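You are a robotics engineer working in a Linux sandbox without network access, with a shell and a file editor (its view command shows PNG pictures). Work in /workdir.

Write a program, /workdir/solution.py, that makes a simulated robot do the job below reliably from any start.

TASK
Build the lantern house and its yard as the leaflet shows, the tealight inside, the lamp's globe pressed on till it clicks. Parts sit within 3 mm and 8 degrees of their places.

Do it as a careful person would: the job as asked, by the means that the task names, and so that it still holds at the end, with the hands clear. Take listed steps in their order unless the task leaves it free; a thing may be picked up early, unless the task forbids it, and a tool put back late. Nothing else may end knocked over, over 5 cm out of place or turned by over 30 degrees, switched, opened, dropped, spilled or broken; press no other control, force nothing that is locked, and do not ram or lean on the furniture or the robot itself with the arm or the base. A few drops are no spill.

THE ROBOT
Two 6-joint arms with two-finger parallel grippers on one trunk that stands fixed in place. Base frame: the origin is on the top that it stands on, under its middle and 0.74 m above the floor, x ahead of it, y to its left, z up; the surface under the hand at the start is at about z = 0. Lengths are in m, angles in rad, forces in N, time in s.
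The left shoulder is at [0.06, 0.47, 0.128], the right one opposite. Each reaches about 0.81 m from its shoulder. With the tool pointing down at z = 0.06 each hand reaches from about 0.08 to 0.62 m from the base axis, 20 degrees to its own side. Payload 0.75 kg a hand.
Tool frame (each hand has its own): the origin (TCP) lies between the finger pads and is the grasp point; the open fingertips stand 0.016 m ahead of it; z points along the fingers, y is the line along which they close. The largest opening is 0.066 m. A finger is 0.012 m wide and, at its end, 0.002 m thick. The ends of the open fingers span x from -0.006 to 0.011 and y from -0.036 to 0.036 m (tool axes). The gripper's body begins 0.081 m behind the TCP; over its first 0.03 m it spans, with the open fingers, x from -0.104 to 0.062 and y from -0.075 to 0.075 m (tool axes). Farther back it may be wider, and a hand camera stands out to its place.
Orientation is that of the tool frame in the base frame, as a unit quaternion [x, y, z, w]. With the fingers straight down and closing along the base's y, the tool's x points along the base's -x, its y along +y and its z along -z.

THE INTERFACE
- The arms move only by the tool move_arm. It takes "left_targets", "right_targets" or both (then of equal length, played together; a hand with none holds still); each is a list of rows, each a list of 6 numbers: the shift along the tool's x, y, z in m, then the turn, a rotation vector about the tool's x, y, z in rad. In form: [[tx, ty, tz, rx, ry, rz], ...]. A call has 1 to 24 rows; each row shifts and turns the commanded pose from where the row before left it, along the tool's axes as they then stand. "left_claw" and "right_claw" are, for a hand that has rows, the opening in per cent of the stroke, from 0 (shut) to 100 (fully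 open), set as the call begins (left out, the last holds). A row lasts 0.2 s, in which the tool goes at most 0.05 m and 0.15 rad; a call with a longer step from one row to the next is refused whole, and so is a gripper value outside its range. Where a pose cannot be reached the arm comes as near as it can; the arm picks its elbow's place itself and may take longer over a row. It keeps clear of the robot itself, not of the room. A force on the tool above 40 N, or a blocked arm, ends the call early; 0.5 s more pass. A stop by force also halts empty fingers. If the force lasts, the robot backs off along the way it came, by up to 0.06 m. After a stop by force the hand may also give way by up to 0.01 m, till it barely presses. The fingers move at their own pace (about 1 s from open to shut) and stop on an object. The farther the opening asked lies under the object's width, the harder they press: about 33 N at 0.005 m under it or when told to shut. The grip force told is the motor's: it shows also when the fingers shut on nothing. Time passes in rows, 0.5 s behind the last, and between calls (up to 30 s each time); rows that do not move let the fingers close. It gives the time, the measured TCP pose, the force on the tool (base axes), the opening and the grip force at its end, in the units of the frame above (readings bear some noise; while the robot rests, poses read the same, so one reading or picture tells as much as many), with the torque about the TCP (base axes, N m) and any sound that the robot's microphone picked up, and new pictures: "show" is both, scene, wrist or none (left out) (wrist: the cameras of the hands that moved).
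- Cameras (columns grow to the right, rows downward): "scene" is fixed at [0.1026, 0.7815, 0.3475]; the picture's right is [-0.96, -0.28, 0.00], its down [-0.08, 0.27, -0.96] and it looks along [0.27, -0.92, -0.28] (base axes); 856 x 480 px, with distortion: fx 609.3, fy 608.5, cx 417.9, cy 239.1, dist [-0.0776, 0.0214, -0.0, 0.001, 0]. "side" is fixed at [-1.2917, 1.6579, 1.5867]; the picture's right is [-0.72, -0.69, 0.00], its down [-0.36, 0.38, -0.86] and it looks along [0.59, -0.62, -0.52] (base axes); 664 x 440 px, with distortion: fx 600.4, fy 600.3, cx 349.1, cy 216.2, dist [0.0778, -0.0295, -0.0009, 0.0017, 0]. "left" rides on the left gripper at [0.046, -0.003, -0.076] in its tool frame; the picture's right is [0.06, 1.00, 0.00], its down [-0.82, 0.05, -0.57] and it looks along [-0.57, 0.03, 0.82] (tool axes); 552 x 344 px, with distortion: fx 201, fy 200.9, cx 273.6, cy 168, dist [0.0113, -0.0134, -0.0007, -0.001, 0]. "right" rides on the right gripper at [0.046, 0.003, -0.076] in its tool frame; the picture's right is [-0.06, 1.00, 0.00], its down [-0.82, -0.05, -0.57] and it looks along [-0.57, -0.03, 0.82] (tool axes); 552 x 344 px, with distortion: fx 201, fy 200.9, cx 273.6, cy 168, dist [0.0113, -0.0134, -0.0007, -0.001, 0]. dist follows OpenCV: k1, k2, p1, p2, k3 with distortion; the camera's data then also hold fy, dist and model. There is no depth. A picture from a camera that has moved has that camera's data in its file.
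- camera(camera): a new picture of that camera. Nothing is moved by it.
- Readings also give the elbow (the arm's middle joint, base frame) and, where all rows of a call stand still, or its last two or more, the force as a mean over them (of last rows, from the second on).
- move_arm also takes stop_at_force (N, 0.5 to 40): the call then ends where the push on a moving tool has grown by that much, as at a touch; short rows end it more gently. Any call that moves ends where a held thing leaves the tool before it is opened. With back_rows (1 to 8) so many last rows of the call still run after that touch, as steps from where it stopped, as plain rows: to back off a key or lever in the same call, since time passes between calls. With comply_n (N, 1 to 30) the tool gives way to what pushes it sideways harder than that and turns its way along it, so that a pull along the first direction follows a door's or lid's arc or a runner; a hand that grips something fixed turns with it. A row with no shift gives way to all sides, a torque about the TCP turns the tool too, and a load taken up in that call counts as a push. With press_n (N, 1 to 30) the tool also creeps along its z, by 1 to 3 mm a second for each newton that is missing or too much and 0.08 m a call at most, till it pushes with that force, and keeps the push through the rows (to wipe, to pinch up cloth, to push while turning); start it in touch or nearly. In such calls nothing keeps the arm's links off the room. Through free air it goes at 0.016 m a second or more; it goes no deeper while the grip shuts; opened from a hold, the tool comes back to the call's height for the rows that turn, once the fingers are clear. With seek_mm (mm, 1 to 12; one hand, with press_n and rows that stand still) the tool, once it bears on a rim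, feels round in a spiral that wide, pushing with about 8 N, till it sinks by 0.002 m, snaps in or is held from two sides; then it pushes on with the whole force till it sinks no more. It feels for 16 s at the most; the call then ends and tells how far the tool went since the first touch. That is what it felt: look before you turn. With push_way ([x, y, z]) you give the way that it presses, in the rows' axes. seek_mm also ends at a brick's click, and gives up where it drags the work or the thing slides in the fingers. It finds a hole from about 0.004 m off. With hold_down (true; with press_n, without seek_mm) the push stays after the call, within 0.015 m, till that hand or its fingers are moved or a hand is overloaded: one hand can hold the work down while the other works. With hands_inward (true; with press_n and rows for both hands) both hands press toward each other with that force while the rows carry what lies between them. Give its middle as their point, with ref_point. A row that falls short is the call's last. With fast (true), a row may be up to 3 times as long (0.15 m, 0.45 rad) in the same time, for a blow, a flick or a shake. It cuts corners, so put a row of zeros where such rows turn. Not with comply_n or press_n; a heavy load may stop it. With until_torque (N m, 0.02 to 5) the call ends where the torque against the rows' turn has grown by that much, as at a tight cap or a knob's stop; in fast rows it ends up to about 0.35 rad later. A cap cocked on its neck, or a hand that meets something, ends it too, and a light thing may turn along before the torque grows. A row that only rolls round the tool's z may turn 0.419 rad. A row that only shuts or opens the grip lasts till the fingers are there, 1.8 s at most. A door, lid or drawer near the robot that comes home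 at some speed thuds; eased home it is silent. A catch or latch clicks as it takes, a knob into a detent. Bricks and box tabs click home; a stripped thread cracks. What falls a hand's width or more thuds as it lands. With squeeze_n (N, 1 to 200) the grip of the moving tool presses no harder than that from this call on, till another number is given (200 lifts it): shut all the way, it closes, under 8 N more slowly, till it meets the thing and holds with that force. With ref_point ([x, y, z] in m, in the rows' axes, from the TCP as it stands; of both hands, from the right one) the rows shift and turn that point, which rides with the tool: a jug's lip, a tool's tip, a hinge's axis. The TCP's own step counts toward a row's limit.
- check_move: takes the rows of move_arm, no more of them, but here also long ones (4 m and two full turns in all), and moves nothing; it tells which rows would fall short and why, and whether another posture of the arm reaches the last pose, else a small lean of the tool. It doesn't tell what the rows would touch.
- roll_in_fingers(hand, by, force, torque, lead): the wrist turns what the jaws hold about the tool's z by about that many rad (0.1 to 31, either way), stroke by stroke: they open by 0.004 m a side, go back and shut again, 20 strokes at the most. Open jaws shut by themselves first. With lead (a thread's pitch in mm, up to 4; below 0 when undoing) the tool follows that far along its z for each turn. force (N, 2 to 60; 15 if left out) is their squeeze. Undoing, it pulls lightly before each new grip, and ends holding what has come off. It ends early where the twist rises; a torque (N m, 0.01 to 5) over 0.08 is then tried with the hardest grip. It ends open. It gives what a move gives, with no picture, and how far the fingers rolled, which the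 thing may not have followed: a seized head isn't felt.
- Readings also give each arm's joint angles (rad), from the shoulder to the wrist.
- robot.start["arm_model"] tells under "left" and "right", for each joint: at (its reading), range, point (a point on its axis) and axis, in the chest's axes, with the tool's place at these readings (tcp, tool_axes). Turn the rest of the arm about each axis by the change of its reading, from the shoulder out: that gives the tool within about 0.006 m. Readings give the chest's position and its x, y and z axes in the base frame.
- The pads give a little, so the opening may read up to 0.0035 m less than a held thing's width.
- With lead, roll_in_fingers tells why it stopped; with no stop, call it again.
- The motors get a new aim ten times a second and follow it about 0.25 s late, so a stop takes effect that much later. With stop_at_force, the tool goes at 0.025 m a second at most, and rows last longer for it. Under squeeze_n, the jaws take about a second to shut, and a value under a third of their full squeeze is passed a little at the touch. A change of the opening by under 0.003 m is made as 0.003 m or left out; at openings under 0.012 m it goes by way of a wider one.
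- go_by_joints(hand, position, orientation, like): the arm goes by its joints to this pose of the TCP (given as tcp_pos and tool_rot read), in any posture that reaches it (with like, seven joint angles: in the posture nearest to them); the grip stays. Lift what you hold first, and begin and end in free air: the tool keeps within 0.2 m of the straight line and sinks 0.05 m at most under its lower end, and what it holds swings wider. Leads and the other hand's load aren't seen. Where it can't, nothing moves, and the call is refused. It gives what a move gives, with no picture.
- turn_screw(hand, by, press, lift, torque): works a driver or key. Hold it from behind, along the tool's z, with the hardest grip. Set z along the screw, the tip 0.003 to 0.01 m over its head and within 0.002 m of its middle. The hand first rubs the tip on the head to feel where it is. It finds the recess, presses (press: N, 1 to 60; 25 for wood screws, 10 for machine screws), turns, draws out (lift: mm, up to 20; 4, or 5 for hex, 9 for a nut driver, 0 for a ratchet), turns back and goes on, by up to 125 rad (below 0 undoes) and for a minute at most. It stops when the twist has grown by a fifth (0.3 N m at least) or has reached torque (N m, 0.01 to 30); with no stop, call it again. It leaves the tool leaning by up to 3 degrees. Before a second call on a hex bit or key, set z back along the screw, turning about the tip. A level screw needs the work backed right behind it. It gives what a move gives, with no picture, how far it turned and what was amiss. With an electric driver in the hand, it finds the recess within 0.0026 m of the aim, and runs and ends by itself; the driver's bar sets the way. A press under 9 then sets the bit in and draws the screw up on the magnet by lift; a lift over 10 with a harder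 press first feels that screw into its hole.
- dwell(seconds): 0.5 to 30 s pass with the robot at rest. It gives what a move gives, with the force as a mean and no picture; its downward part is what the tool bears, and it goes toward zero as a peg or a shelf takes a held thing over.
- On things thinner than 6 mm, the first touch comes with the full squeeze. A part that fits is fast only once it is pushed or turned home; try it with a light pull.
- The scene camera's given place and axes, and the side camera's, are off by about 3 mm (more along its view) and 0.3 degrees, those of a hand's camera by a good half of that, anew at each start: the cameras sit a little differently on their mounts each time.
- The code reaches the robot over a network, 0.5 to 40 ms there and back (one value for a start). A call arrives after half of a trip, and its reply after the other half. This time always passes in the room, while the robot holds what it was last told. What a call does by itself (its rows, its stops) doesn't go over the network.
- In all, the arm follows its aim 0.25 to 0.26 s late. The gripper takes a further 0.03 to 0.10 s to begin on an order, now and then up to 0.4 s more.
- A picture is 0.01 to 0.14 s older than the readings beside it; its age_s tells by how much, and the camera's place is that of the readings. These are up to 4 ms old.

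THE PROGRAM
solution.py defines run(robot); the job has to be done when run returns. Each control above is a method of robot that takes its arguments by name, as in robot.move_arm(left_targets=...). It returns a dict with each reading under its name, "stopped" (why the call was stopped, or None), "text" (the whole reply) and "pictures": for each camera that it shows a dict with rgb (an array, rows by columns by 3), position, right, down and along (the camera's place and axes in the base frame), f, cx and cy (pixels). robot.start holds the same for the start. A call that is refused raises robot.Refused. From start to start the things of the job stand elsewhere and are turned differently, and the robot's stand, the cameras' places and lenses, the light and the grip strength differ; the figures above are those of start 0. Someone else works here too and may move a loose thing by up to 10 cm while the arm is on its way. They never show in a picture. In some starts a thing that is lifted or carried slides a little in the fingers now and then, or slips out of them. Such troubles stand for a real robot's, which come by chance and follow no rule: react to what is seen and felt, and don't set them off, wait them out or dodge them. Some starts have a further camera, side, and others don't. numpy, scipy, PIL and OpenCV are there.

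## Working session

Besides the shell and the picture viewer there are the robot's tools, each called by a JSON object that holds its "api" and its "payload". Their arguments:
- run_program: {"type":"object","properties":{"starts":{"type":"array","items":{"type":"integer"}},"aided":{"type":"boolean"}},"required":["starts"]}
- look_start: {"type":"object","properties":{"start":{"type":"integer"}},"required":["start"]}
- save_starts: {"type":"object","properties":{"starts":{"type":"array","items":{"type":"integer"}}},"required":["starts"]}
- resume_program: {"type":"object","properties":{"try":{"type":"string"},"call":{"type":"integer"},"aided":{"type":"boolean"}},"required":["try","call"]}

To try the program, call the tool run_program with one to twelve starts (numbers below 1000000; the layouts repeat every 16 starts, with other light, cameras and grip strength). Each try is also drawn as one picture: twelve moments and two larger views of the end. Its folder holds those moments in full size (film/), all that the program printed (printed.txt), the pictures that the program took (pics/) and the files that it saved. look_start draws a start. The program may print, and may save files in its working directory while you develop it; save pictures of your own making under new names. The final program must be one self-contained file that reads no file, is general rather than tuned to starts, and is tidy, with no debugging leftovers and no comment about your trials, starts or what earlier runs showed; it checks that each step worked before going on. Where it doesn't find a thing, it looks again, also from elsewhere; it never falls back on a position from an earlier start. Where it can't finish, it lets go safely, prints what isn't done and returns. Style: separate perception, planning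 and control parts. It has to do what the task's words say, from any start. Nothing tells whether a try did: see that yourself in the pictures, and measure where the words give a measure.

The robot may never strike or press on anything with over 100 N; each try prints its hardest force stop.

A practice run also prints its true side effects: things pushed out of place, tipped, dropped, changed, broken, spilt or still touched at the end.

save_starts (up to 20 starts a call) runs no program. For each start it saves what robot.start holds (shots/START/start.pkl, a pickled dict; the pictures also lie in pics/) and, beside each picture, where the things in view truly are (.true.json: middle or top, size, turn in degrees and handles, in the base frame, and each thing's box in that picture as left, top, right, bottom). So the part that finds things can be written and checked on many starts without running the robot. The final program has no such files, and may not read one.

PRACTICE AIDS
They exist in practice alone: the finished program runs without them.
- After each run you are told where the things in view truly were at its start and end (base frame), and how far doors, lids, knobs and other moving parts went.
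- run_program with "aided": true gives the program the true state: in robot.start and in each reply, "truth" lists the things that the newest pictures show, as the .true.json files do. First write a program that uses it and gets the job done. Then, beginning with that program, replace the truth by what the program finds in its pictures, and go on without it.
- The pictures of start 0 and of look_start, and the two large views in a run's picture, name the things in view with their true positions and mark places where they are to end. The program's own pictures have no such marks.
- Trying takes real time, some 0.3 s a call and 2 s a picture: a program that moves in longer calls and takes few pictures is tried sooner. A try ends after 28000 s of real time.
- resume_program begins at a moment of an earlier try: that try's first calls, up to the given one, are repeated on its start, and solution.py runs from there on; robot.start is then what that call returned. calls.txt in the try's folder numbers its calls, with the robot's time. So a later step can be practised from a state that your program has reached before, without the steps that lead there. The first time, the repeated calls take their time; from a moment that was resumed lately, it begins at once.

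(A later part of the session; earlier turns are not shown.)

```bash
cd /workdir; ls -la dev runs; wc -l dev/p*.py
```

```text
dev:
total 232
drwxr-xr-x 3 agent agent  4096 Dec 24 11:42 .
drwxr-xr-x 8 agent agent  4096 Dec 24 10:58 ..
-rw-r--r-- 1 agent agent  2982 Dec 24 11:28 P.json
-rw-r--r-- 1 agent agent 13854 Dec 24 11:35 W.pkl
drwxr-xr-x 2 agent agent  4096 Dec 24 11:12 __pycache__
-rw-r--r-- 1 agent agent  3038 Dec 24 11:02 ba.py
-rw-r--r-- 1 agent agent   764 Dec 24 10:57 cam.py
-rw-r--r-- 1 agent agent  2045 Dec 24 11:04 chain.py
-rw-r--r-- 1 agent agent  1008 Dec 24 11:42 devlog.py
-rw-r--r-- 1 agent agent  4534 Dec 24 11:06 gmodel.py
-rw-r--r-- 1 agent agent  2491 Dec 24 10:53 kin.py
-rw-r--r-- 1 agent agent 11184 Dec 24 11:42 p1_geometry.py
-rw-r--r-- 1 agent agent  6322 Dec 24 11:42 p2_models.py
-rw-r--r-- 1 agent agent 13225 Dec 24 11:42 p3_vision.py
-rw-r--r-- 1 agent agent  8102 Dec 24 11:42 p4_kinematics.py
-rw-r--r-- 1 agent agent 10010 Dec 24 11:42 p5_world.py
-rw-r--r-- 1 agent agent 12603 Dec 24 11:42 p7_planning.py
-rw-r--r-- 1 agent agent  5109 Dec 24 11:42 p8_control.py
-rw-r--r-- 1 agent agent  1184 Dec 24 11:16 plot.py
-rw-r--r-- 1 agent agent   898 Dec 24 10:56 sheet.py
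-rw-r--r-- 1 agent agent   415 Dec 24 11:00 t1.py
-rw-r--r-- 1 agent agent   752 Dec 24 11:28 t10.py
-rw-r--r-- 1 agent agent   854 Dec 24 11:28 t11.py
-rw-r--r-- 1 agent agent   782 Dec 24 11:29 t12.py
-rw-r--r-- 1 agent agent  1316 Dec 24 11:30 t13.py
-rw-r--r-- 1 agent agent  2382 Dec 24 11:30 t14.py
-rw-r--r-- 1 agent agent  1595 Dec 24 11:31 t15.py
-rw-r--r-- 1 agent agent  3403 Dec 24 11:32 t16.py
-rw-r--r-- 1 agent agent  1298 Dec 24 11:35 t17.py
-rw-r--r-- 1 agent agent   320 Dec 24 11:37 t18.py
-rw-r--r-- 1 agent agent  2031 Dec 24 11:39 t19.py
-rw-r--r-- 1 agent agent  1684 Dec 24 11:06 t2.py
-rw-r--r-- 1 agent agent   457 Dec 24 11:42 t20.py
-rw-r--r-- 1 agent agent   555 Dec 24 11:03 t3.py
-rw-r--r-- 1 agent agent  1504 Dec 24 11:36 t4.py
-rw-r--r-- 1 agent agent   391 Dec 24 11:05 t5.py
-rw-r--r-- 1 agent agent   913 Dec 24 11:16 t6.py
-rw-r--r-- 1 agent agent   879 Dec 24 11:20 t7.py
-rw-r--r-- 1 agent agent  1594 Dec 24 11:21 t8.py
-rw-r--r-- 1 agent agent   518 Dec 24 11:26 t9.py
-rw-r--r-- 1 agent agent  1960 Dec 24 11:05 viz.py

runs:
total 28
drwxr-xr-x 7 agent agent 4096 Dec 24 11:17 .
drwxr-xr-x 8 agent agent 4096 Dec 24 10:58 ..
drwxr-xr-x 4 agent agent 4096 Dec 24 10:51 002_start0
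drwxr-xr-x 4 agent agent 4096 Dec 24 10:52 003_start0
drwxr-xr-x 4 agent agent 4096 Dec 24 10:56 004_start0
drwxr-xr-x 4 agent agent 4096 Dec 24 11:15 005_start8
drwxr-xr-x 4 agent agent 4096 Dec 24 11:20 006_start8
  253 dev/p1_geometry.py
  124 dev/p2_models.py
  240 dev/p3_vision.py
  156 dev/p4_kinematics.py
  216 dev/p5_world.py
  239 dev/p7_planning.py
  100 dev/p8_control.py
   17 dev/plot.py
 1345 total
```

```bash
cd /workdir/dev; cat p1_geometry.py p2_models.py
```

```text
import numpy as np
import cv2
from scipy.spatial.transform import Rotation

# =====================================================================================
# Geometry: poses are 4 x 4 matrices, lengths are millimetres
# =====================================================================================

X, Y, Z = np.eye(3)


def unit(v):
    v = np.asarray(v, float)
    return v / np.maximum(np.linalg.norm(v, axis=-1, keepdims=True), 1e-12)


def pose(position=(0, 0, 0), rotation=None):
    out = np.eye(4)
    out[:3, 3] = position
    if rotation is not None:
        out[:3, :3] = rotation
    return out


def shift(x=0.0, y=0.0, z=0.0):
    return pose((x, y, z))


def turn(axis, degrees):
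    return pose(rotation=cv2.Rodrigues(unit(axis) * np.radians(degrees))[0])


def inverse(a):
    return pose(-a[:3, :3].T @ a[:3, 3], a[:3, :3].T)


def apply(a, points):
    return np.asarray(points, float) @ a[:3, :3].T + a[:3, 3]


def from_vector(v):
    """Pose from a shift and a rotation vector."""
    return pose(v[:3], cv2.Rodrigues(np.array(v[3:], float))[0])


def to_vector(a):
    return np.r_[a[:3, 3], Rotation.from_matrix(a[:3, :3]).as_rotvec()]


def angle_between(a, b):
    return float(np.degrees(np.arctan2(np.linalg.norm(np.cross(a, b)), np.dot(a, b))))


def skew(v):
    return np.array([[0, -v[2], v[1]], [v[2], 0, -v[0]], [-v[1], v[0], 0.0]])


def adjoint(a):
    """Carries a small (shift, turn) given in the frame a into the frame that a is given in."""
    r = a[:3, :3]
    return np.block([[r, skew(a[:3, 3]) @ r], [np.zeros((3, 3)), r]])


# =====================================================================================
# Shapes: solids of flat faces, with points along their edges for finding them in pictures
# =====================================================================================

COLOURS = {
    "unknown": (130, 115, 105), "table": (195, 145, 95), "mat": (88, 100, 98), "snow": (235, 218, 210),
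    "post": (195, 182, 176), "wood": (185, 145, 105), "rim": (110, 88, 60), "hole": (45, 32, 22),
    "path": (170, 150, 140), "brass": (190, 135, 55), "red": (125, 32, 34), "fir": (30, 58, 36),
    "fence": (125, 98, 70), "burnt": (62, 42, 30), "iron": (36, 34, 36), "globe": (205, 175, 110),
    "brick": (115, 50, 38), "frame": (165, 150, 145), "door": (40, 65, 42), "hand": (34, 31, 30),
    "arm": (34, 31, 30), "groove": (75, 70, 68), "peg": (140, 95, 55), "flame": (190, 120, 40), "edge": (50, 36, 28), "shade": (135, 103, 74), "pane": (160, 118, 55),
}
MATERIAL = {name: i for i, name in enumerate(COLOURS)}
PALETTE = np.array(list(COLOURS.values()), float)


class Solid:
    """Convex four-sided faces, and edges given by their ends and the normals of the faces beside them."""

    def __init__(self, quads, normals, materials, edges):
        self.quads = np.array(quads, float)
        self.normals = np.array(normals, float)
        self.materials = np.array([MATERIAL[m] for m in materials])
        self.edges = np.array(edges, float).reshape(-1, 4, 3)

    def moved(self, by):
        self.quads = apply(by, self.quads)
        self.normals = self.normals @ by[:3, :3].T
        self.edges = np.concatenate([apply(by, self.edges[:, :2]), self.edges[:, 2:] @ by[:3, :3].T], axis=1)
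        return self


def trapezoids(loops):
    """Cuts the area inside closed outlines into trapezoids."""
    sides = [(a, b) if a[1] < b[1] else (b, a) for loop in loops for a, b in zip(loop, np.roll(loop, -1, 0))]
    levels = np.unique(np.round(np.concatenate(loops)[:, 1], 6))
    out = []
    for low, high in zip(levels, levels[1:]):
        cuts = sorted((np.interp([low, high], (a[1], b[1]), (a[0], b[0])) for a, b in sides
                       if a[1] < (low + high) / 2 < b[1]), key=sum)
        out += [[(p[0], low), (q[0], low), (q[1], high), (p[1], high)] for p, q in zip(cuts[::2], cuts[1::2])]
    return np.array(out)


def prism(outline, low, high, face, side=None, holes=()):
    """An outline in the xy plane drawn out along z."""
    loops = [np.array(loop, float) for loop in (outline, *holes)]
    quads, normals, materials, edges = [], [], [], []
    for z, normal in ((low, -Z), (high, Z)):
        for piece in trapezoids(loops):
            quads.append(np.c_[piece, [z] * 4])
            normals.append(normal)
            materials.append(face)
    for k, loop in enumerate(loops):
        following = np.roll(loop, -1, 0)
        way = np.sign(np.sum(loop[:, 0] * following[:, 1] - loop[:, 1] * following[:, 0])) * (-1 if k else 1)
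        outward = unit(np.cross(np.c_[following - loop, np.zeros(len(loop))], Z)) * way
        for a, b, n, before in zip(loop, following, outward, np.roll(outward, 1, 0)):
            corners = [(*a, low), (*b, low), (*b, high), (*a, high)]
            quads.append(corners)
            normals.append(n)
            materials.append(side or face)
            edges += [(corners[0], corners[1], n, -Z), (corners[3], corners[2], n, Z),
                      (corners[0], corners[3], n, before)]
    return Solid(quads, normals, materials, edges)


def patch(outline, z, material):
    """A flat mark that faces up."""
    loop = np.array(outline, float)
    pieces = trapezoids([loop])
    edges = [((*a, z), (*b, z), Z, Z) for a, b in zip(loop, np.roll(loop, -1, 0))]
    quads = [np.c_[piece, [z + 0.02] * 4] for piece in pieces]
    return Solid(quads, [Z] * len(quads), [material] * len(quads), edges)


def lathe(profile, materials, facets=24):
    """A profile of (radius, z), listed upward along the outside, turned about z."""
    profile = np.array(profile, float)
    materials = [materials] * len(profile) if isinstance(materials, str) else materials
    around = np.arange(facets + 1) * 2 * np.pi / facets
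    grow = 2 / (1 + np.cos(np.pi / facets))
    rings = np.array([np.c_[grow * r * np.cos(around), grow * r * np.sin(around), [z] * len(around)]
                      for r, z in profile])
    slope = unit(np.diff(profile, axis=0))
    middle = around[:-1] + np.pi / facets
    outward = np.array([np.c_[dz * np.cos(middle), dz * np.sin(middle), [-dr] * facets] for dr, dz in slope])
    quads, normals, names, edges = [], [], [], []
    for i in range(len(slope)):
        for j in range(facets):
            quads.append((rings[i, j], rings[i, j + 1], rings[i + 1, j + 1], rings[i + 1, j]))
            normals.append(outward[i, j])
            names.append(materials[i])
            if abs(slope[i, 1]) > 0.05:
                edges.append((rings[i, j], rings[i + 1, j], outward[i, j], outward[i, j - 1]))
            if profile[i, 0] > 0:
                edges.append((rings[i, j], rings[i, j + 1], outward[i, j], outward[max(i - 1, 0), j]))
    return Solid(quads, normals, names, edges)


def loft(low, high, material):
    """A convex solid between two outlines in space with as many corners, four at the ends."""
    low, high = np.array(low, float), np.array(high, float)
    quads = np.array([low, high, *[(low[i - 1], low[i], high[i], high[i - 1]) for i in range(4)]])
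    normals = unit(np.cross(quads[:, 2] - quads[:, 0], quads[:, 3] - quads[:, 1]))
    normals *= np.sign(np.einsum("ij,ij->i", normals, quads.mean(1) - quads.mean((0, 1))))[:, None]
    edges = []
    for i in range(4):
        side = normals[2 + i]
        edges += [(low[i - 1], low[i], side, normals[0]), (high[i - 1], high[i], side, normals[1]),
                  (low[i], high[i], side, normals[2 + (i + 1) % 4])]
    return Solid(quads, normals, [material] * 6, edges)


def rectangle(x, y, length, width):
    return [(x + a * length / 2, y + b * width / 2) for a, b in ((-1, -1), (1, -1), (1, 1), (-1, 1))]


def arc(x, y, radius, start=0.0, end=360.0, steps=16):
    a = np.radians(np.linspace(start, end, steps + 1))[:steps + (abs(end - start) < 360)]
    return list(zip(x + radius * np.cos(a), y + radius * np.sin(a)))


def block(x, y, length, width, low, high, face, side=None):
    return prism(rectangle(x, y, length, width), low, high, face, side)


def mirrored(half):
    return [*half, *[(-x, z) for x, z in reversed(half) if x > 0]]


UPRIGHT = turn(X, 90)


def board(outline, thickness, face, side=None, holes=()):
    """An upright flat part: its outline lies in the xz plane."""
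    return prism(outline, -thickness / 2, thickness / 2, face, side, holes).moved(UPRIGHT)


class Shape:
    """Solids that move as one."""

    def __init__(self, solids, spacing=1.5):
        self.solids = solids
        self.boxes = np.array([(s.quads.min((0, 1)) - 0.1, s.quads.max((0, 1)) + 0.1) for s in solids])
        self.edges = np.concatenate([s.edges for s in solids])
        lengths = np.linalg.norm(self.edges[:, 1] - self.edges[:, 0], axis=1)
        counts = np.where(lengths > 1e-6, np.maximum(1, np.round(lengths / spacing)), 0).astype(int)
        self.edge_of = np.repeat(np.arange(len(counts)), counts)
        self.share = np.concatenate([(np.arange(n) + 0.5) / n for n in counts if n])
        start, end, self.normal_a, self.normal_b = self.edges[self.edge_of].transpose(1, 0, 2)
        self.points = start + self.share[:, None] * (end - start)
        self.tangents = unit(end - start)
        self.steps = (lengths / np.maximum(counts, 1))[self.edge_of]
        self.rank = np.arange(len(self.points)) * 0.618034 % 1

    def cast(self, origin, rays):
        """How far each ray runs till it meets the shape, and the material and normal there."""
        depth = np.full(len(rays), np.inf)
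        material = np.zeros(len(rays), int)
        normal = np.zeros((len(rays), 3))
        with np.errstate(divide="ignore", invalid="ignore"):
            slowness = 1 / rays
            whole = np.array([self.boxes[:, 0].min(0), self.boxes[:, 1].max(0)])
            near = np.flatnonzero(self._crosses(whole - origin, slowness))
            for solid, box in zip(self.solids, self.boxes) if len(near) else ():
                chosen = near[self._crosses(box - origin, slowness[near])]
                if not len(chosen):
                    continue
                corners = solid.quads - origin
                height = np.einsum("ij,ij->i", corners[:, 0], solid.normals)
                facing = np.flatnonzero(height < 0)
                if not len(facing):
                    continue
                walls = np.cross(corners[facing], corners[facing][:, (1, 2, 3, 0)]).transpose(1, 2, 0)
                sides = rays[chosen] @ walls
                inside = (sides.min(0) >= -1e-7) | (sides.max(0) <= 1e-7)
                reach = height[facing] / (rays[chosen] @ solid.normals[facing].T)
                reach = np.where(inside & (reach > 0), reach, np.inf)
                first = reach.argmin(1)
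                reach = reach[np.arange(len(chosen)), first]
                nearer = reach < depth[chosen]
                hit, face = chosen[nearer], facing[first[nearer]]
                depth[hit], material[hit], normal[hit] = reach[nearer], solid.materials[face], solid.normals[face]
        return depth, material, normal

    @staticmethod
    def _crosses(box, slowness):
        a, b = box[0] * slowness, box[1] * slowness
        return np.maximum(a, b).min(1) > np.maximum(np.minimum(a, b).max(1), 0)
from p1_geometry import *
#--
# =====================================================================================
# The kit. Its frame lies on the table under the base plate's middle, x away from the path.
# =====================================================================================

MAT_TOP, HOLDER_TOP, PLATE_TOP = 9.0, 21.0, 25.0
MAT_EXTENT = ((-223.0, 107.0), (-400.0, 400.0))
SLOT_DEPTH, WALL_HEIGHT, HOUSE_X = 11.0, 64.0, 32.0
FIR_SLOTS = ((45, 95), (45, -95), (-40, -95))
FENCE_SLOTS = ((-24, 116, 0), (-70, 34, 90), (-70, 92, 90))
LAMP_HOLE = (-58, -32)
ALONG_Y = turn(Z, 90)


def wall_solids(width, windows):
    solids = [board(rectangle(0, WALL_HEIGHT / 2, width, WALL_HEIGHT), 5, "red")]
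    for face in (UPRIGHT, turn(Z, 180) @ UPRIGHT):
        solids += [patch(rectangle(x, 37.8, 20.3, 24.7), 2.5, "frame").moved(face) for x in windows]
        for radius, lift, colour in () if windows else ((13.1, 2.5, "frame"), (10.6, 2.53, "door")):
            solids.append(patch([(-radius, 1), (radius, 1), *arc(0, 32.7, radius, 0, 180, 8)], lift, colour).moved(face))
    return solids


def fence_solids():
    top = [(k * 10.5 + dx, z) for k in (2, 1, 0, -1, -2) for dx, z in ((3, 33), (3, 36.7), (0, 42), (-3, 36.7), (-3, 33))]
    gaps = [rectangle(k * 10.5, 23, 4.5, 10) for k in (-1.5, -0.5, 0.5, 1.5)]
    foot = [(-24, 11), (-15, 11), (-15, 0), (15, 0), (15, 11), (24, 11)]
    return [board(foot + top[1:-1], 4, "fence", "burnt", gaps)]


def tabbed_fir_solids():
    half = [(8, 0), (8, 17), (26, 17), (14, 41), (21, 41), (9, 63), (15, 63), (4.2, 85), (2.3, 82.6), (2.3, 47)]
    return [board(mirrored(half), 4, "fir")]


def pointed_fir_solids():
    half = [(2.3, 36), (2.3, 0), (26, 0), (14, 30), (21, 30), (9, 52), (15, 52), (1.5, 80)]
    return [board(mirrored(half), 4, "fir")]


def lamp_solids():
    return [lathe([(0, 0), (3, 0), (3, 11), (7.5, 11), (7.5, 19.5), (4.1, 28), (4.1, 72.5), (7.5, 72.5),
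                   (7.5, 74.7), (2.7, 74.7), (2.7, 81), (1.2, 83), (0, 83)], "iron", 16)]


def globe_solids():
    slope = np.radians(np.linspace(-60, 90, 11))
    profile = [(0, -3), (2.8, -3), (2.8, -8.7), *zip(10.1 * np.cos(slope), 10.1 * np.sin(slope))]
    return [lathe(profile, ["hole", "hole"] + ["globe"] * 12)]


def tealight_solids():
    profile = [(0, 0), (18.5, 0), (18.5, 17.3), (2.2, 17.3), (4.2, 22), (3.2, 28.5), (0.3, 35)]
    return [lathe(profile, ["snow"] * 3 + ["flame"] * 3, 32)]


def chimney_solids():
    profile = [(0, 6), (3.3, 6), (3.3, 0), (8, 0), (8, 21.6), (9.3, 21.6), (9.3, 26.5), (3.2, 26.5), (3.2, 21), (0, 21)]
    return [lathe(profile, ["hole", "hole", "brick", "brick", "snow", "snow", "snow", "hole", "hole"])]


def roof_solids():
    section = mirrored([(0, 38), (44.5, 4.5), (47.1, 7.8), (6.5, 39.4), (6.5, 53.2)])
    return [board(section, 108, "snow").moved(ALONG_Y),
            board([(-41, 7), (41, 7), (0, 38)], 98.6, "red").moved(ALONG_Y),
            lathe([(2.9, 53.2), (2.9, 64), (1, 66), (0, 66)], "peg", 12).moved(shift(34))]


def plate_solids():
    corners = [(74.5, 119.5), (-74.5, 119.5), (-74.5, -119.5), (74.5, -119.5)]
    outline = [p for k, (x, y) in enumerate(corners) for p in arc(x, y, 10.5, 90 * k, 90 * k + 90, 4)]
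    solids = [prism(outline, MAT_TOP - PLATE_TOP, 0, "snow", "rim"), patch(arc(*LAMP_HOLE, 3.25), 0, "hole"),
              patch(rectangle(-45, 0, 74.2, 24.2), 0, "path"),
              lathe([(22.1, 0), (22.1, 4.8), (19, 4.8), (19, 0)], "brass").moved(shift(HOUSE_X))]
    solids += [patch(rectangle(x, y, 4.6, 16.6), 0, "hole") for x, y in FIR_SLOTS]
    solids += [patch(rectangle(0, 0, 30.6, 4.6), 0, "hole").moved(shift(x, y) @ turn(Z, a)) for x, y, a in FENCE_SLOTS]
    for a, b in ((1, 1), (1, -1), (-1, 1), (-1, -1)):
        post = shift(HOUSE_X + 32 * a, 40 * b)
        solids.append(block(0, 0, 15, 15, 0, WALL_HEIGHT, "snow", "post").moved(post))
        solids += [patch(rectangle(0, 31, 5.7, 62), 7.5, "groove").moved(post @ turn(Z, facing) @ UPRIGHT)
                   for facing in (90 - 90 * b, -90 * a)]
    return [solid.moved(shift(z=PLATE_TOP)) for solid in solids]


def holder_solids():
    sizes = [(-158 + 68 * i, 320, 18, length) for i, length in enumerate((92, 92, 75, 75))] + [(-168, -260, 24, 24)]
    for i in range(3):
        sizes += [(-158 + 68 * i, 210, 18, 50), (-88 + 68 * i, -215, 18, 40), (-88 + 68 * i, -320, 18, 66)]
    cleats = [(a * 90.5, 0, 9.1, 49) for a in (-1, 1)] + [(0, a * 135.5, 49, 9.1) for a in (-1, 1)]
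    return ([block(*size, MAT_TOP, HOLDER_TOP, "wood", "shade") for size in sizes]
            + [block(*size, MAT_TOP, 15.5, "wood", "shade") for size in cleats])


FIXTURES = {
    "table": Shape([patch(rectangle(-170, 0, 700, 1200), 0, "table")], 1e3),
    "mat": Shape([block(-58, 0, 329.5, 799.3, 0, MAT_TOP, "mat", "edge")], 3),
    "holders": Shape(holder_solids()),
    "plate": Shape(plate_solids()),
}

# =====================================================================================
# The gripper, in its tool frame
# =====================================================================================


def finger_section(z, side=1):
    """The corners of a shut finger's cross-section at this z."""
    share = (FINGERTIP - z) / 62.4
    low, high, inner, outer = -1.5 - 22.3 * share, 8.6 + 12.9 * share, 6.17 * share, 1.84 + 25.2 * share
    return [(low, side * inner, z), (high, side * inner, z), (high, side * outer, z), (low, side * outer, z)]


FINGERTIP, FULL_OPENING = 16.0, 66.0
FINGERS = {side: Shape([loft(finger_section(-43, side), finger_section(FINGERTIP, side), "hand")], 1.0)
           for side in (1, -1)}
KNUCKLES = {side: Shape([block(0, side * 16.5, 52, 23, -61, -43, "arm"),
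                         block(0, side * 16.5, 40, 24, -73, -61, "arm")], 1e3) for side in (1, -1)}
HAND_BLOCKS = ((0, 0, 56, 148, -97, -73), (-81, 0, 56, 48, -136, -83), (-38, 0, 30, 30, -132, -97),
               (46, 0, 32, 30, -106, -77), (0, 0, 50, 62, -225, -97))
HAND_BODY = Shape([block(*size, "arm") for size in HAND_BLOCKS], 1e3)
LINK = Shape([block(0, 0, 75, 90, -35, 335, "arm")], 1e3)
ARM_BASE = Shape([lathe([(0, -128), (105, -128), (105, -110), (78, -60), (65, 30), (0, 30)], "arm", 8)], 1e3)
TRUNK = Shape([lathe([(0, 0), (48, 0), (48, 70), (25, 110), (25, 400), (0, 400)], "arm", 8)], 1e3)
```

```bash
cd /workdir/dev; cat p3_vision.py p4_kinematics.py
```

```text
from p2_models import *
#--
# =====================================================================================
# Perception: matching the shapes' edges to a picture
# =====================================================================================

GAMMA = 2.2
EDGE_NOISE = 0.7


class Picture:
    """A camera's picture and lens. The camera's frame is x right, y down, z along its view."""

    def __init__(self, data):
        self.rgb = np.asarray(data["rgb"], np.float32)
        self.light = 255 * (self.rgb / 255) ** GAMMA
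        self.height, self.width = self.rgb.shape[:2]
        self.f = float(data["f"])
        self.lens = np.array([[self.f, 0, data["cx"]], [0, data.get("fy", self.f), data["cy"]], [0, 0, 1]])
        self.distortion = np.array(data.get("dist", np.zeros(5)), float)
        axes = np.array([data["right"], data["down"], data["along"]], float).T
        self.told = pose(np.array(data["position"]) * 1000, Rotation.from_matrix(axes).as_matrix())
        corners = self.flat([(0, 0), (self.width, 0), (0, self.height), (self.width, self.height)])
        self.extent = np.abs(corners).max(0) * 1.05

    def pixels(self, flat):
        """Pixel places of points given on the plane z = 1."""
        k1, k2, p1, p2, k3 = self.distortion
        x, y = flat[..., 0], flat[..., 1]
        r = x * x + y * y
        scale = 1 + r * (k1 + r * (k2 + r * k3))
        u = x * scale + 2 * p1 * x * y + p2 * (r + 2 * x * x)
        v = y * scale + p1 * (r + 2 * y * y) + 2 * p2 * x * y
        return np.stack([u * self.lens[0, 0] + self.lens[0, 2], v * self.lens[1, 1] + self.lens[1, 2]], -1)

    def flat(self, pixels):
        points = np.array(pixels, float).reshape(-1, 1, 2)
        stop = (cv2.TERM_CRITERIA_COUNT, 15, 0)
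        return cv2.undistortPointsIter(points, self.lens, self.distortion, None, None, stop).reshape(-1, 2)

    def holds(self, points, margin=4):
        """Which points, given in the camera's frame, lie within the picture."""
        flat = points[:, :2] / np.maximum(points[:, 2:], 1e-6)
        ahead = (points[:, 2] > 20) & (np.abs(flat) < self.extent).all(1)
        u, v = self.pixels(np.where(ahead[:, None], flat, 0)).T
        return ahead & (u > margin) & (u < self.width - 1 - margin) & (v > margin) & (v < self.height - 1 - margin)

    def sample(self, image, flat):
        at = self.pixels(flat).astype(np.float32).reshape(len(flat), -1, 2)
        values = cv2.remap(image, at, None, cv2.INTER_LINEAR, borderMode=cv2.BORDER_REPLICATE)
        return values.reshape(*flat.shape[:-1], -1)


def cast(scene, flat):
    """What the rays through these points meet. A scene maps names to a shape and its pose in the camera's frame."""
    rays = np.c_[flat, np.ones(len(flat))]
    depth = np.full(len(rays), np.inf)
    material = np.zeros(len(rays), int)
    owner = np.full(len(rays), -1)
    normal = np.zeros((len(rays), 3))
    for i, (shape, place) in enumerate(scene.values()):
        d, m, n = shape.cast(inverse(place)[:3, 3], rays @ place[:3, :3])
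        nearer = d < depth
        depth[nearer], material[nearer], owner[nearer] = d[nearer], m[nearer], i
        normal[nearer] = n[nearer] @ place[:3, :3].T
    return depth, material, owner, normal


def edge_points(picture, scene, names, gap=3.5, blind=()):
    """Points on the named shapes' visible edges, about `gap` pixels apart, where the material changes."""
    order = list(scene)
    parts = []
    for name in names:
        shape, place = scene[name]
        sight = inverse(place)[:3, 3] - shape.points
        a = np.einsum("ij,ij->i", sight, shape.normal_a) > 0
        b = np.einsum("ij,ij->i", sight, shape.normal_b) > 0
        bend = np.einsum("ij,ij->i", shape.normal_a, shape.normal_b)
        index = np.flatnonzero((a != b) | (a & b & ((bend < 0.85) | (bend > 0.9999))))
        points = apply(place, shape.points[index])
        inside = picture.holds(points)
        index, points = index[inside], points[inside]
        flat = points[:, :2] / points[:, 2:]
        tangent = shape.tangents[index] @ place[:3, :3].T
        run = (tangent[:, :2] - flat * tangent[:, 2:]) / points[:, 2:]
        length = np.linalg.norm(run, axis=1) * shape.steps[index] * picture.f
        keep = shape.rank[index] < length / gap
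        across = unit(run[keep])[:, ::-1] * (1, -1)
        parts.append((np.full(keep.sum(), order.index(name)), index[keep], shape.points[index[keep]],
                      points[keep, 2], flat[keep], across))
    owner, index, local, depth, flat, across = (np.concatenate(column) for column in zip(*parts))
    seen = cast(scene, flat)[0] > depth - 1.0
    owner, index, local, flat, across = (a[seen] for a in (owner, index, local, flat, across))
    offsets = np.array([-3.0, -0.8, 0.8, 3.0])[:, None, None] / picture.f
    _, material, beside, _ = cast(scene, (flat + offsets * across).reshape(-1, 2))
    material, beside = material.reshape(4, -1), beside.reshape(4, -1)
    contrast = PALETTE[material[2]] - PALETTE[material[1]]
    keep = np.linalg.norm(contrast, axis=1) > 45
    keep &= ~np.isin(material, [MATERIAL[name] for name in blind]).any(0)
    keep &= (beside[1] == owner) | (beside[2] == owner)
    lone = (material[0] == material[1]) & (material[2] == material[3])
    vague = (material[1:3] == MATERIAL["unknown"]).any(0)
    found = dict(owner=owner, index=index, local=local, contrast=contrast, lone=lone, vague=vague,
                 across=across, sides=material[1:3].T)
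    return {key: value[keep] for key, value in found.items()}


def find_edges(picture, flat, edges, reach, step=0.5):
    """For each edge point, how many pixels off the nearest fitting edge lies, and how clear it is."""
    offsets = np.arange(-reach - 3.5, reach + 3.5 + step / 2, step)
    across = edges["across"][:, None] / picture.f
    line = flat[:, None] + offsets[None, :, None] * across
    along = across[..., ::-1] * (1, -1)
    light = sum(picture.sample(picture.light, line + k * along) for k in (-1, 0, 1)) / 3
    colours = 255 * (light / 255) ** (1 / GAMMA)
    change, offsets = colours[:, 4:] - colours[:, :-4], offsets[2:-2]
    size = np.linalg.norm(edges["contrast"], axis=1)[:, None]
    strength = np.einsum("ijk,ik->ij", change, edges["contrast"]) / size
    whole = np.linalg.norm(change, axis=2)
    strength = np.where(edges["vague"][:, None], whole, np.where(strength > 0.6 * whole, strength, 0.3 * strength))
    strength /= size
    before, middle, after = strength[:, 3:-5], strength[:, 4:-4], strength[:, 5:-3]
    peaks = (middle >= before) & (middle > after) & (middle > 0.12)
    merit = np.where(peaks, np.minimum(middle, 0.6) * np.exp(-0.7 * (offsets[4:-4] / reach) ** 2), 0)
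    rows, best = np.arange(len(flat)), merit.argmax(1) + 4
    # The lens blurs light, not grey levels: the edge lies where the light changes fastest.
    rise = light[:, 4:] - light[:, :-4]
    rise = np.einsum("ijk,ik->ij", rise, rise[rows, best])
    near = best[:, None] + np.arange(-2, 3)
    top = near[rows, rise[rows[:, None], near].argmax(1)]
    a, b, c = (rise[rows, top + k] for k in (-1, 0, 1))
    off = offsets[top] + step * np.clip(0.5 * (a - c) / np.minimum(a - 2 * b + c, -1e-6), -0.5, 0.5)
    return off, np.where(merit.max(1) > 0, np.clip(strength[rows, best] / 0.35, 0, 1), 0)


class Fit:
    """Moves the named shapes as one till their edges lie on those of one or more pictures.

    A view is a picture, a scene and the pose, in that camera's frame, of the frame in which
    the motion is reckoned. `spread` is the covariance of that motion before looking.
    """

    def __init__(self, views, names, spread, blind=("hand", "arm"), gap=3.5):
        self.views, self.names, self.blind, self.gap = views, names, blind, gap
        self.prior = np.linalg.inv(spread)
        self.spread = spread
        self.motion = np.eye(4)
        self.match, self.count = 0.0, 0

    def scene(self, view, motion=None):
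        _, scene, frame = view
        change = frame @ (self.motion if motion is None else motion) @ inverse(frame)
        return {name: (shape, change @ place if name in self.names else place)
                for name, (shape, place) in scene.items()}

    def _edges(self, gap):
        """Per view: the picture, the frame, the edge points and where they lie in that frame, unmoved."""
        out = []
        for view in self.views:
            picture, scene, frame = view
            edges = edge_points(picture, self.scene(view), [n for n in self.names if n in scene], gap, self.blind)
            places = np.array([inverse(frame) @ place for _, place in scene.values()])[edges["owner"]]
            if len(places):
                points = np.einsum("nij,nj->ni", places[:, :3, :3], edges["local"]) + places[:, :3, 3]
                out.append((picture, frame, edges, points))
        return out

    def _scores(self, seen, motions, blur):
        """How well each of many motions fits, at a given sharpness."""
        turns = Rotation.from_rotvec(motions[:, 3:]).as_matrix()
        total, count = np.zeros(len(motions)), 1e-6
        for picture, frame, edges, points in seen:
            rotations = (frame[:3, :3] @ turns).astype(np.float32)
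            moved = points.astype(np.float32) @ rotations.transpose(0, 2, 1)
            moved += apply(frame, motions[:, :3])[:, None].astype(np.float32)
            flat = np.clip(moved[..., :2] / np.maximum(moved[..., 2:], 1), -picture.extent, picture.extent)
            at = picture.pixels(flat).astype(np.float32)
            soft = cv2.GaussianBlur(picture.rgb, (0, 0), blur)
            across = (edges["across"] * (1 + blur)).astype(np.float32)
            ahead, behind = (cv2.remap(soft, at + k * across, None, cv2.INTER_NEAREST,
                                       borderMode=cv2.BORDER_REPLICATE) for k in (1, -1))
            change = ahead - behind
            size = np.linalg.norm(edges["contrast"], axis=1)
            strength = np.einsum("hnk,nk->hn", change, (edges["contrast"] / size[:, None]).astype(np.float32))
            whole = np.sqrt(np.einsum("hnk,hnk->hn", change, change))
            strength = np.where(edges["vague"], 0.5 * whole, 2 * strength - whole)
            total += np.clip(strength / size, -0.1, 0.5).sum(1)
            count += len(points)
        return total / count

    def search(self, tries=1200, blurs=(4.0, 2.5, 1.5, 1.0)):
        """Coarse to fine, tries many motions out of the prior and keeps the best."""
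        seen = self._edges(2 * self.gap)
        if not seen:
            return self
        rng = np.random.default_rng(0)
        root = np.linalg.cholesky(self.spread)
        sway = sum(self._slopes(p, f, e, x)[1].T @ self._slopes(p, f, e, x)[1] for p, f, e, x in seen)
        sway /= sum(len(x) for *_, x in seen)
        motions = np.r_[[to_vector(self.motion)], rng.normal(size=(tries, 6)) @ root.T]
        for blur in blurs:
            jitter = np.linalg.cholesky(np.linalg.inv(2 * self.prior + 4 * sway / blur ** 2))
            for _ in range(2):
                cost = 0.002 * np.einsum("hi,ij,hj->h", motions, self.prior, motions)
                best = motions[np.argsort(cost - self._scores(seen, motions, blur))[:12]]
                motions = np.r_[best, np.repeat(best, 25, 0) + rng.normal(size=(300, 6)) @ jitter.T]
        self.motion = from_vector(motions[0])
        return self

    def _slopes(self, picture, frame, edges, points):
        """Where the points show, and how many pixels they go across their edges for a small motion."""
        place = frame @ self.motion
        seen = apply(place, points)
        flat = seen[:, :2] / seen[:, 2:]
        across = edges["across"]
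        pull = np.c_[across, -np.einsum("ij,ij->i", across, flat)] * picture.f / seen[:, 2:] @ place[:3, :3]
        return flat, np.c_[pull, np.cross(points, pull)]

    def refine(self, reaches=(5.0, 3.0, 2.0)):
        """Robust least squares on the nearest edges."""
        for reach in reaches:
            slopes, offs, weights = [np.zeros((0, 6))], [[]], [[]]
            for picture, frame, edges, points in self._edges(self.gap):
                flat, slope = self._slopes(picture, frame, edges, points)
                off, clear = find_edges(picture, flat, edges, reach)
                slopes.append(slope)
                offs.append(off)
                weights.append(clear * np.where(edges["lone"], 1, 0.5) * np.where(edges["vague"], 0.4, 1))
            slope, off, weight = map(np.concatenate, (slopes, offs, weights))
            so_far, step = to_vector(self.motion), np.zeros(6)
            for width in np.geomspace(reach, 0.25 * reach, 6):
                trust = weight / (1 + ((off - slope @ step) / width) ** 2) ** 2
                information = slope.T @ (slope * trust[:, None]) / EDGE_NOISE ** 2
                pull = slope.T @ (trust * off) / EDGE_NOISE ** 2
                step = np.linalg.solve(information + self.prior, pull - self.prior @ so_far)
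            self.motion = self.motion @ from_vector(step)
        self.spread = np.linalg.inv(information + self.prior)
        self.count = int(np.sum((weight > 0) & (np.abs(off - slope @ step) < 0.9)))
        self.match = self.count / max(len(off), 1)
        return self
from p3_vision import *
#--
# =====================================================================================
# Kinematics and their calibration
# =====================================================================================

READ_JOINTS = [0, 1, 3, 4, 5, 6]
JOINT_AXES = np.array([Z, Y, Y, Z, Y, Z])


def about(axis, angle):
    """Rotation matrices about y (1) or z (2), for an array of angles."""
    i, j = (axis + 1) % 3, (axis + 2) % 3
    out = np.zeros((*np.shape(angle), 3, 3))
    out[..., axis, axis] = 1
    out[..., i, i] = out[..., j, j] = np.cos(angle)
    out[..., j, i], out[..., i, j] = np.sin(angle), -np.sin(angle)
    return out


class Chain:
    """An arm with a waist, a shoulder, an elbow and a spherical wrist, which points up at zero angles."""

    def __init__(self, start, side):
        model = start["arm_model"][side]
        chest = pose(np.array(start["chest position"]) * 1000, np.array(start["chest axes"]).T)
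        carry, points, axes = chest, [], []
        for i in READ_JOINTS:
            point, axis = np.array(model["point"][i]) * 1000, np.array(model["axis"][i])
            points.append(apply(carry, point))
            axes.append(carry[:3, :3] @ axis)
            carry = carry @ pose(point) @ turn(axis, -np.degrees(model["at"][i])) @ pose(-point)
        self.signs = np.sign(np.einsum("ij,ij->i", axes, JOINT_AXES))
        self.limits = np.sort(np.array(model["range"])[READ_JOINTS] * self.signs[:, None])
        self.shoulder = points[1]
        self.upper = (points[2] - points[1]) * (1, 0, 1)
        self.forearm = points[4][2] - points[2][2]
        self.hand = apply(carry, np.array(model["tcp"]) * 1000)[2] - points[4][2]
        self.straight = np.arctan2(self.upper[0], self.upper[2])

    def links(self, q):
        """The tool's pose, and a point on each joint's axis and that axis, for an array of postures."""
        q = np.asarray(q, float)
        rotation, point, points, axes = np.eye(3), self.shoulder + np.zeros((*q.shape[:-1], 3)), [], []
        for i, link in enumerate((0 * Z, self.upper, self.forearm * Z, 0 * Z, 0 * Z, self.hand * Z)):
            rotation = rotation @ about(int(JOINT_AXES[i].argmax()), q[..., i])
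            points.append(point)
            axes.append(rotation @ JOINT_AXES[i])
            point = point + rotation @ link
        tool = np.zeros((*q.shape[:-1], 4, 4))
        tool[..., :3, :3], tool[..., :3, 3], tool[..., 3, 3] = rotation, point, 1
        return tool, np.stack(points, -2), np.stack(axes, -2)

    def forward(self, q):
        return self.links(q)[0]

    def solve(self, tool):
        """The posture, with the wrist bent forward, for an array of poses; not a number out of reach."""
        wrist = tool[..., :3, 3] - self.hand * tool[..., :3, 2] - self.shoulder
        out, up, upper = np.hypot(wrist[..., 0], wrist[..., 1]), wrist[..., 2], np.linalg.norm(self.upper)
        with np.errstate(invalid="ignore"):
            bend = np.arccos((out ** 2 + up ** 2 - upper ** 2 - self.forearm ** 2) / (2 * upper * self.forearm))
        waist = np.arctan2(wrist[..., 1], wrist[..., 0])
        shoulder = np.arctan2(out, up) - self.straight - np.arctan2(self.forearm * np.sin(bend),
                                                                    upper + self.forearm * np.cos(bend))
        elbow = bend + self.straight
        rest = np.swapaxes(about(2, waist) @ about(1, shoulder + elbow), -1, -2) @ tool[..., :3, :3]
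        return np.stack([waist, shoulder, elbow, np.arctan2(rest[..., 1, 2], rest[..., 0, 2]),
                         np.arccos(np.clip(rest[..., 2, 2], -1, 1)),
                         np.arctan2(rest[..., 2, 1], -rest[..., 2, 0])], -1)

    def loads(self, q):
        """Roughly the torque, in N m, that the arm's weight puts on each joint."""
        tool, points, axes = self.links(q)
        hand = tool[..., :3, 3] + tool[..., :3, :3] @ np.array([-10, 0, -100])
        masses = ((1, 0.8, 0.3 * points[..., 1, :] + 0.7 * points[..., 2, :]),
                  (2, 0.7, 0.45 * points[..., 2, :] + 0.55 * points[..., 4, :]),
                  (4, 0.35, 0.7 * points[..., 4, :] + 0.3 * tool[..., :3, 3]), (5, 0.7, hand))
        torque = sum((np.arange(6) <= last) * np.sum(np.cross(centre[..., None, :] - points, -kg * Z) * axes, -1)
                     for last, kg, centre in masses)
        return 0.00981 * torque


def spread_of(mm, degrees):
    return np.diag(np.r_[np.broadcast_to(mm, 3), np.radians(np.broadcast_to(degrees, 3))] ** 2.0)


class Calibration:
    """Where an arm truly is in the kit's frame, learnt from where its camera finds itself.

    The unknowns are the pose of the arm's base, each joint's offset and give under load, and
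    the camera's pose on the hand.
    """

    NOISE = spread_of(0.3, 0.07)

    def __init__(self, chain, base, mount):
        self.chain, self.first_base, self.first_mount = chain, base, mount
        self.prior = np.diag(np.r_[10, 10, 4, np.radians([0.3, 0.3, 1, 0.6, 0.6, 0.6, 2.2, 2.2, 2.2]),
                                   np.radians([0.01, 0.06, 0.12, 0.35, 0.35, 0.1]),
                                   0.3, 0.3, 0.4, np.radians([0.2] * 3)] ** -2.0)
        self.spread = np.linalg.inv(self.prior)
        self.postures, self.cameras, self.weights = [], [], []
        self._take(np.zeros(24))

    def _take(self, unknowns):
        self.unknowns = unknowns
        pivot = pose(self.chain.shoulder)
        self.base = self.first_base @ pivot @ from_vector(unknowns[:6]) @ inverse(pivot)
        self.mount = self.first_mount @ from_vector(unknowns[18:])

    def _error(self, q):
        return self.unknowns[6:12] + self.unknowns[12:18] * self.chain.loads(q)

    def links(self, q):
        """The true tool pose and joint places at these readings."""
        tool, points, axes = self.chain.links(q + self._error(q))
        return self.base @ tool, apply(self.base, points), axes @ self.base[:3, :3].T

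    def tool(self, q):
        return self.links(q)[0]

    def solve(self, tool):
        """The readings at which the tool truly has these poses."""
        q = self.chain.solve(inverse(self.base) @ tool)
        return q - self._error(q - self.unknowns[6:12])

    def slopes(self, q):
        """The camera's poses, and how each moves in its own frame with the unknowns."""
        tool, points, axes = self.links(q)
        camera = tool @ self.mount
        base_axes = np.broadcast_to(self.base[:3, :3].T, (len(q), 3, 3))
        axes, points = np.concatenate([base_axes, axes], 1), np.concatenate([points[:, :3] * 0 + points[:, :1], points], 1)
        turns = np.concatenate([np.cross(axes, camera[:, None, :3, 3] - points) @ camera[:, :3, :3],
                                axes @ camera[:, :3, :3]], 2)
        shifts = np.concatenate([base_axes @ camera[:, :3, :3], 0 * base_axes], 2)
        columns = [shifts, turns, turns[:, 3:] * self.chain.loads(q)[..., None], np.tile(np.eye(6), (len(q), 1, 1))]
        return camera, np.concatenate(columns, 1).transpose(0, 2, 1)

    def expect(self, q):
        """The camera's pose at these readings, and its covariance in its own frame."""
        (camera,), (slope,) = self.slopes(q[None])
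        return camera, slope @ self.spread @ slope.T + self.NOISE

    def learn(self, q, camera, spread):
        self.postures.append(q)
        self.cameras.append(camera)
        self.weights.append(np.linalg.inv(spread + self.NOISE))
        for _ in range(3):
            expected, slopes = self.slopes(np.array(self.postures))
            apart = np.linalg.inv(expected) @ np.array(self.cameras)
            off = np.c_[apart[:, :3, 3], Rotation.from_matrix(apart[:, :3, :3]).as_rotvec()]
            misfit = np.einsum("ni,nij,nj->n", off, self.weights, off) if _ else np.zeros(len(off))
            weighted = (self.weights / (1 + misfit / 12)[:, None, None]) @ slopes
            self.spread = np.linalg.inv(self.prior + np.einsum("nij,nik->jk", slopes, weighted))
            self._take(self.unknowns + self.spread @ (np.einsum("nij,ni->j", weighted, off) - self.prior @ self.unknowns))
```

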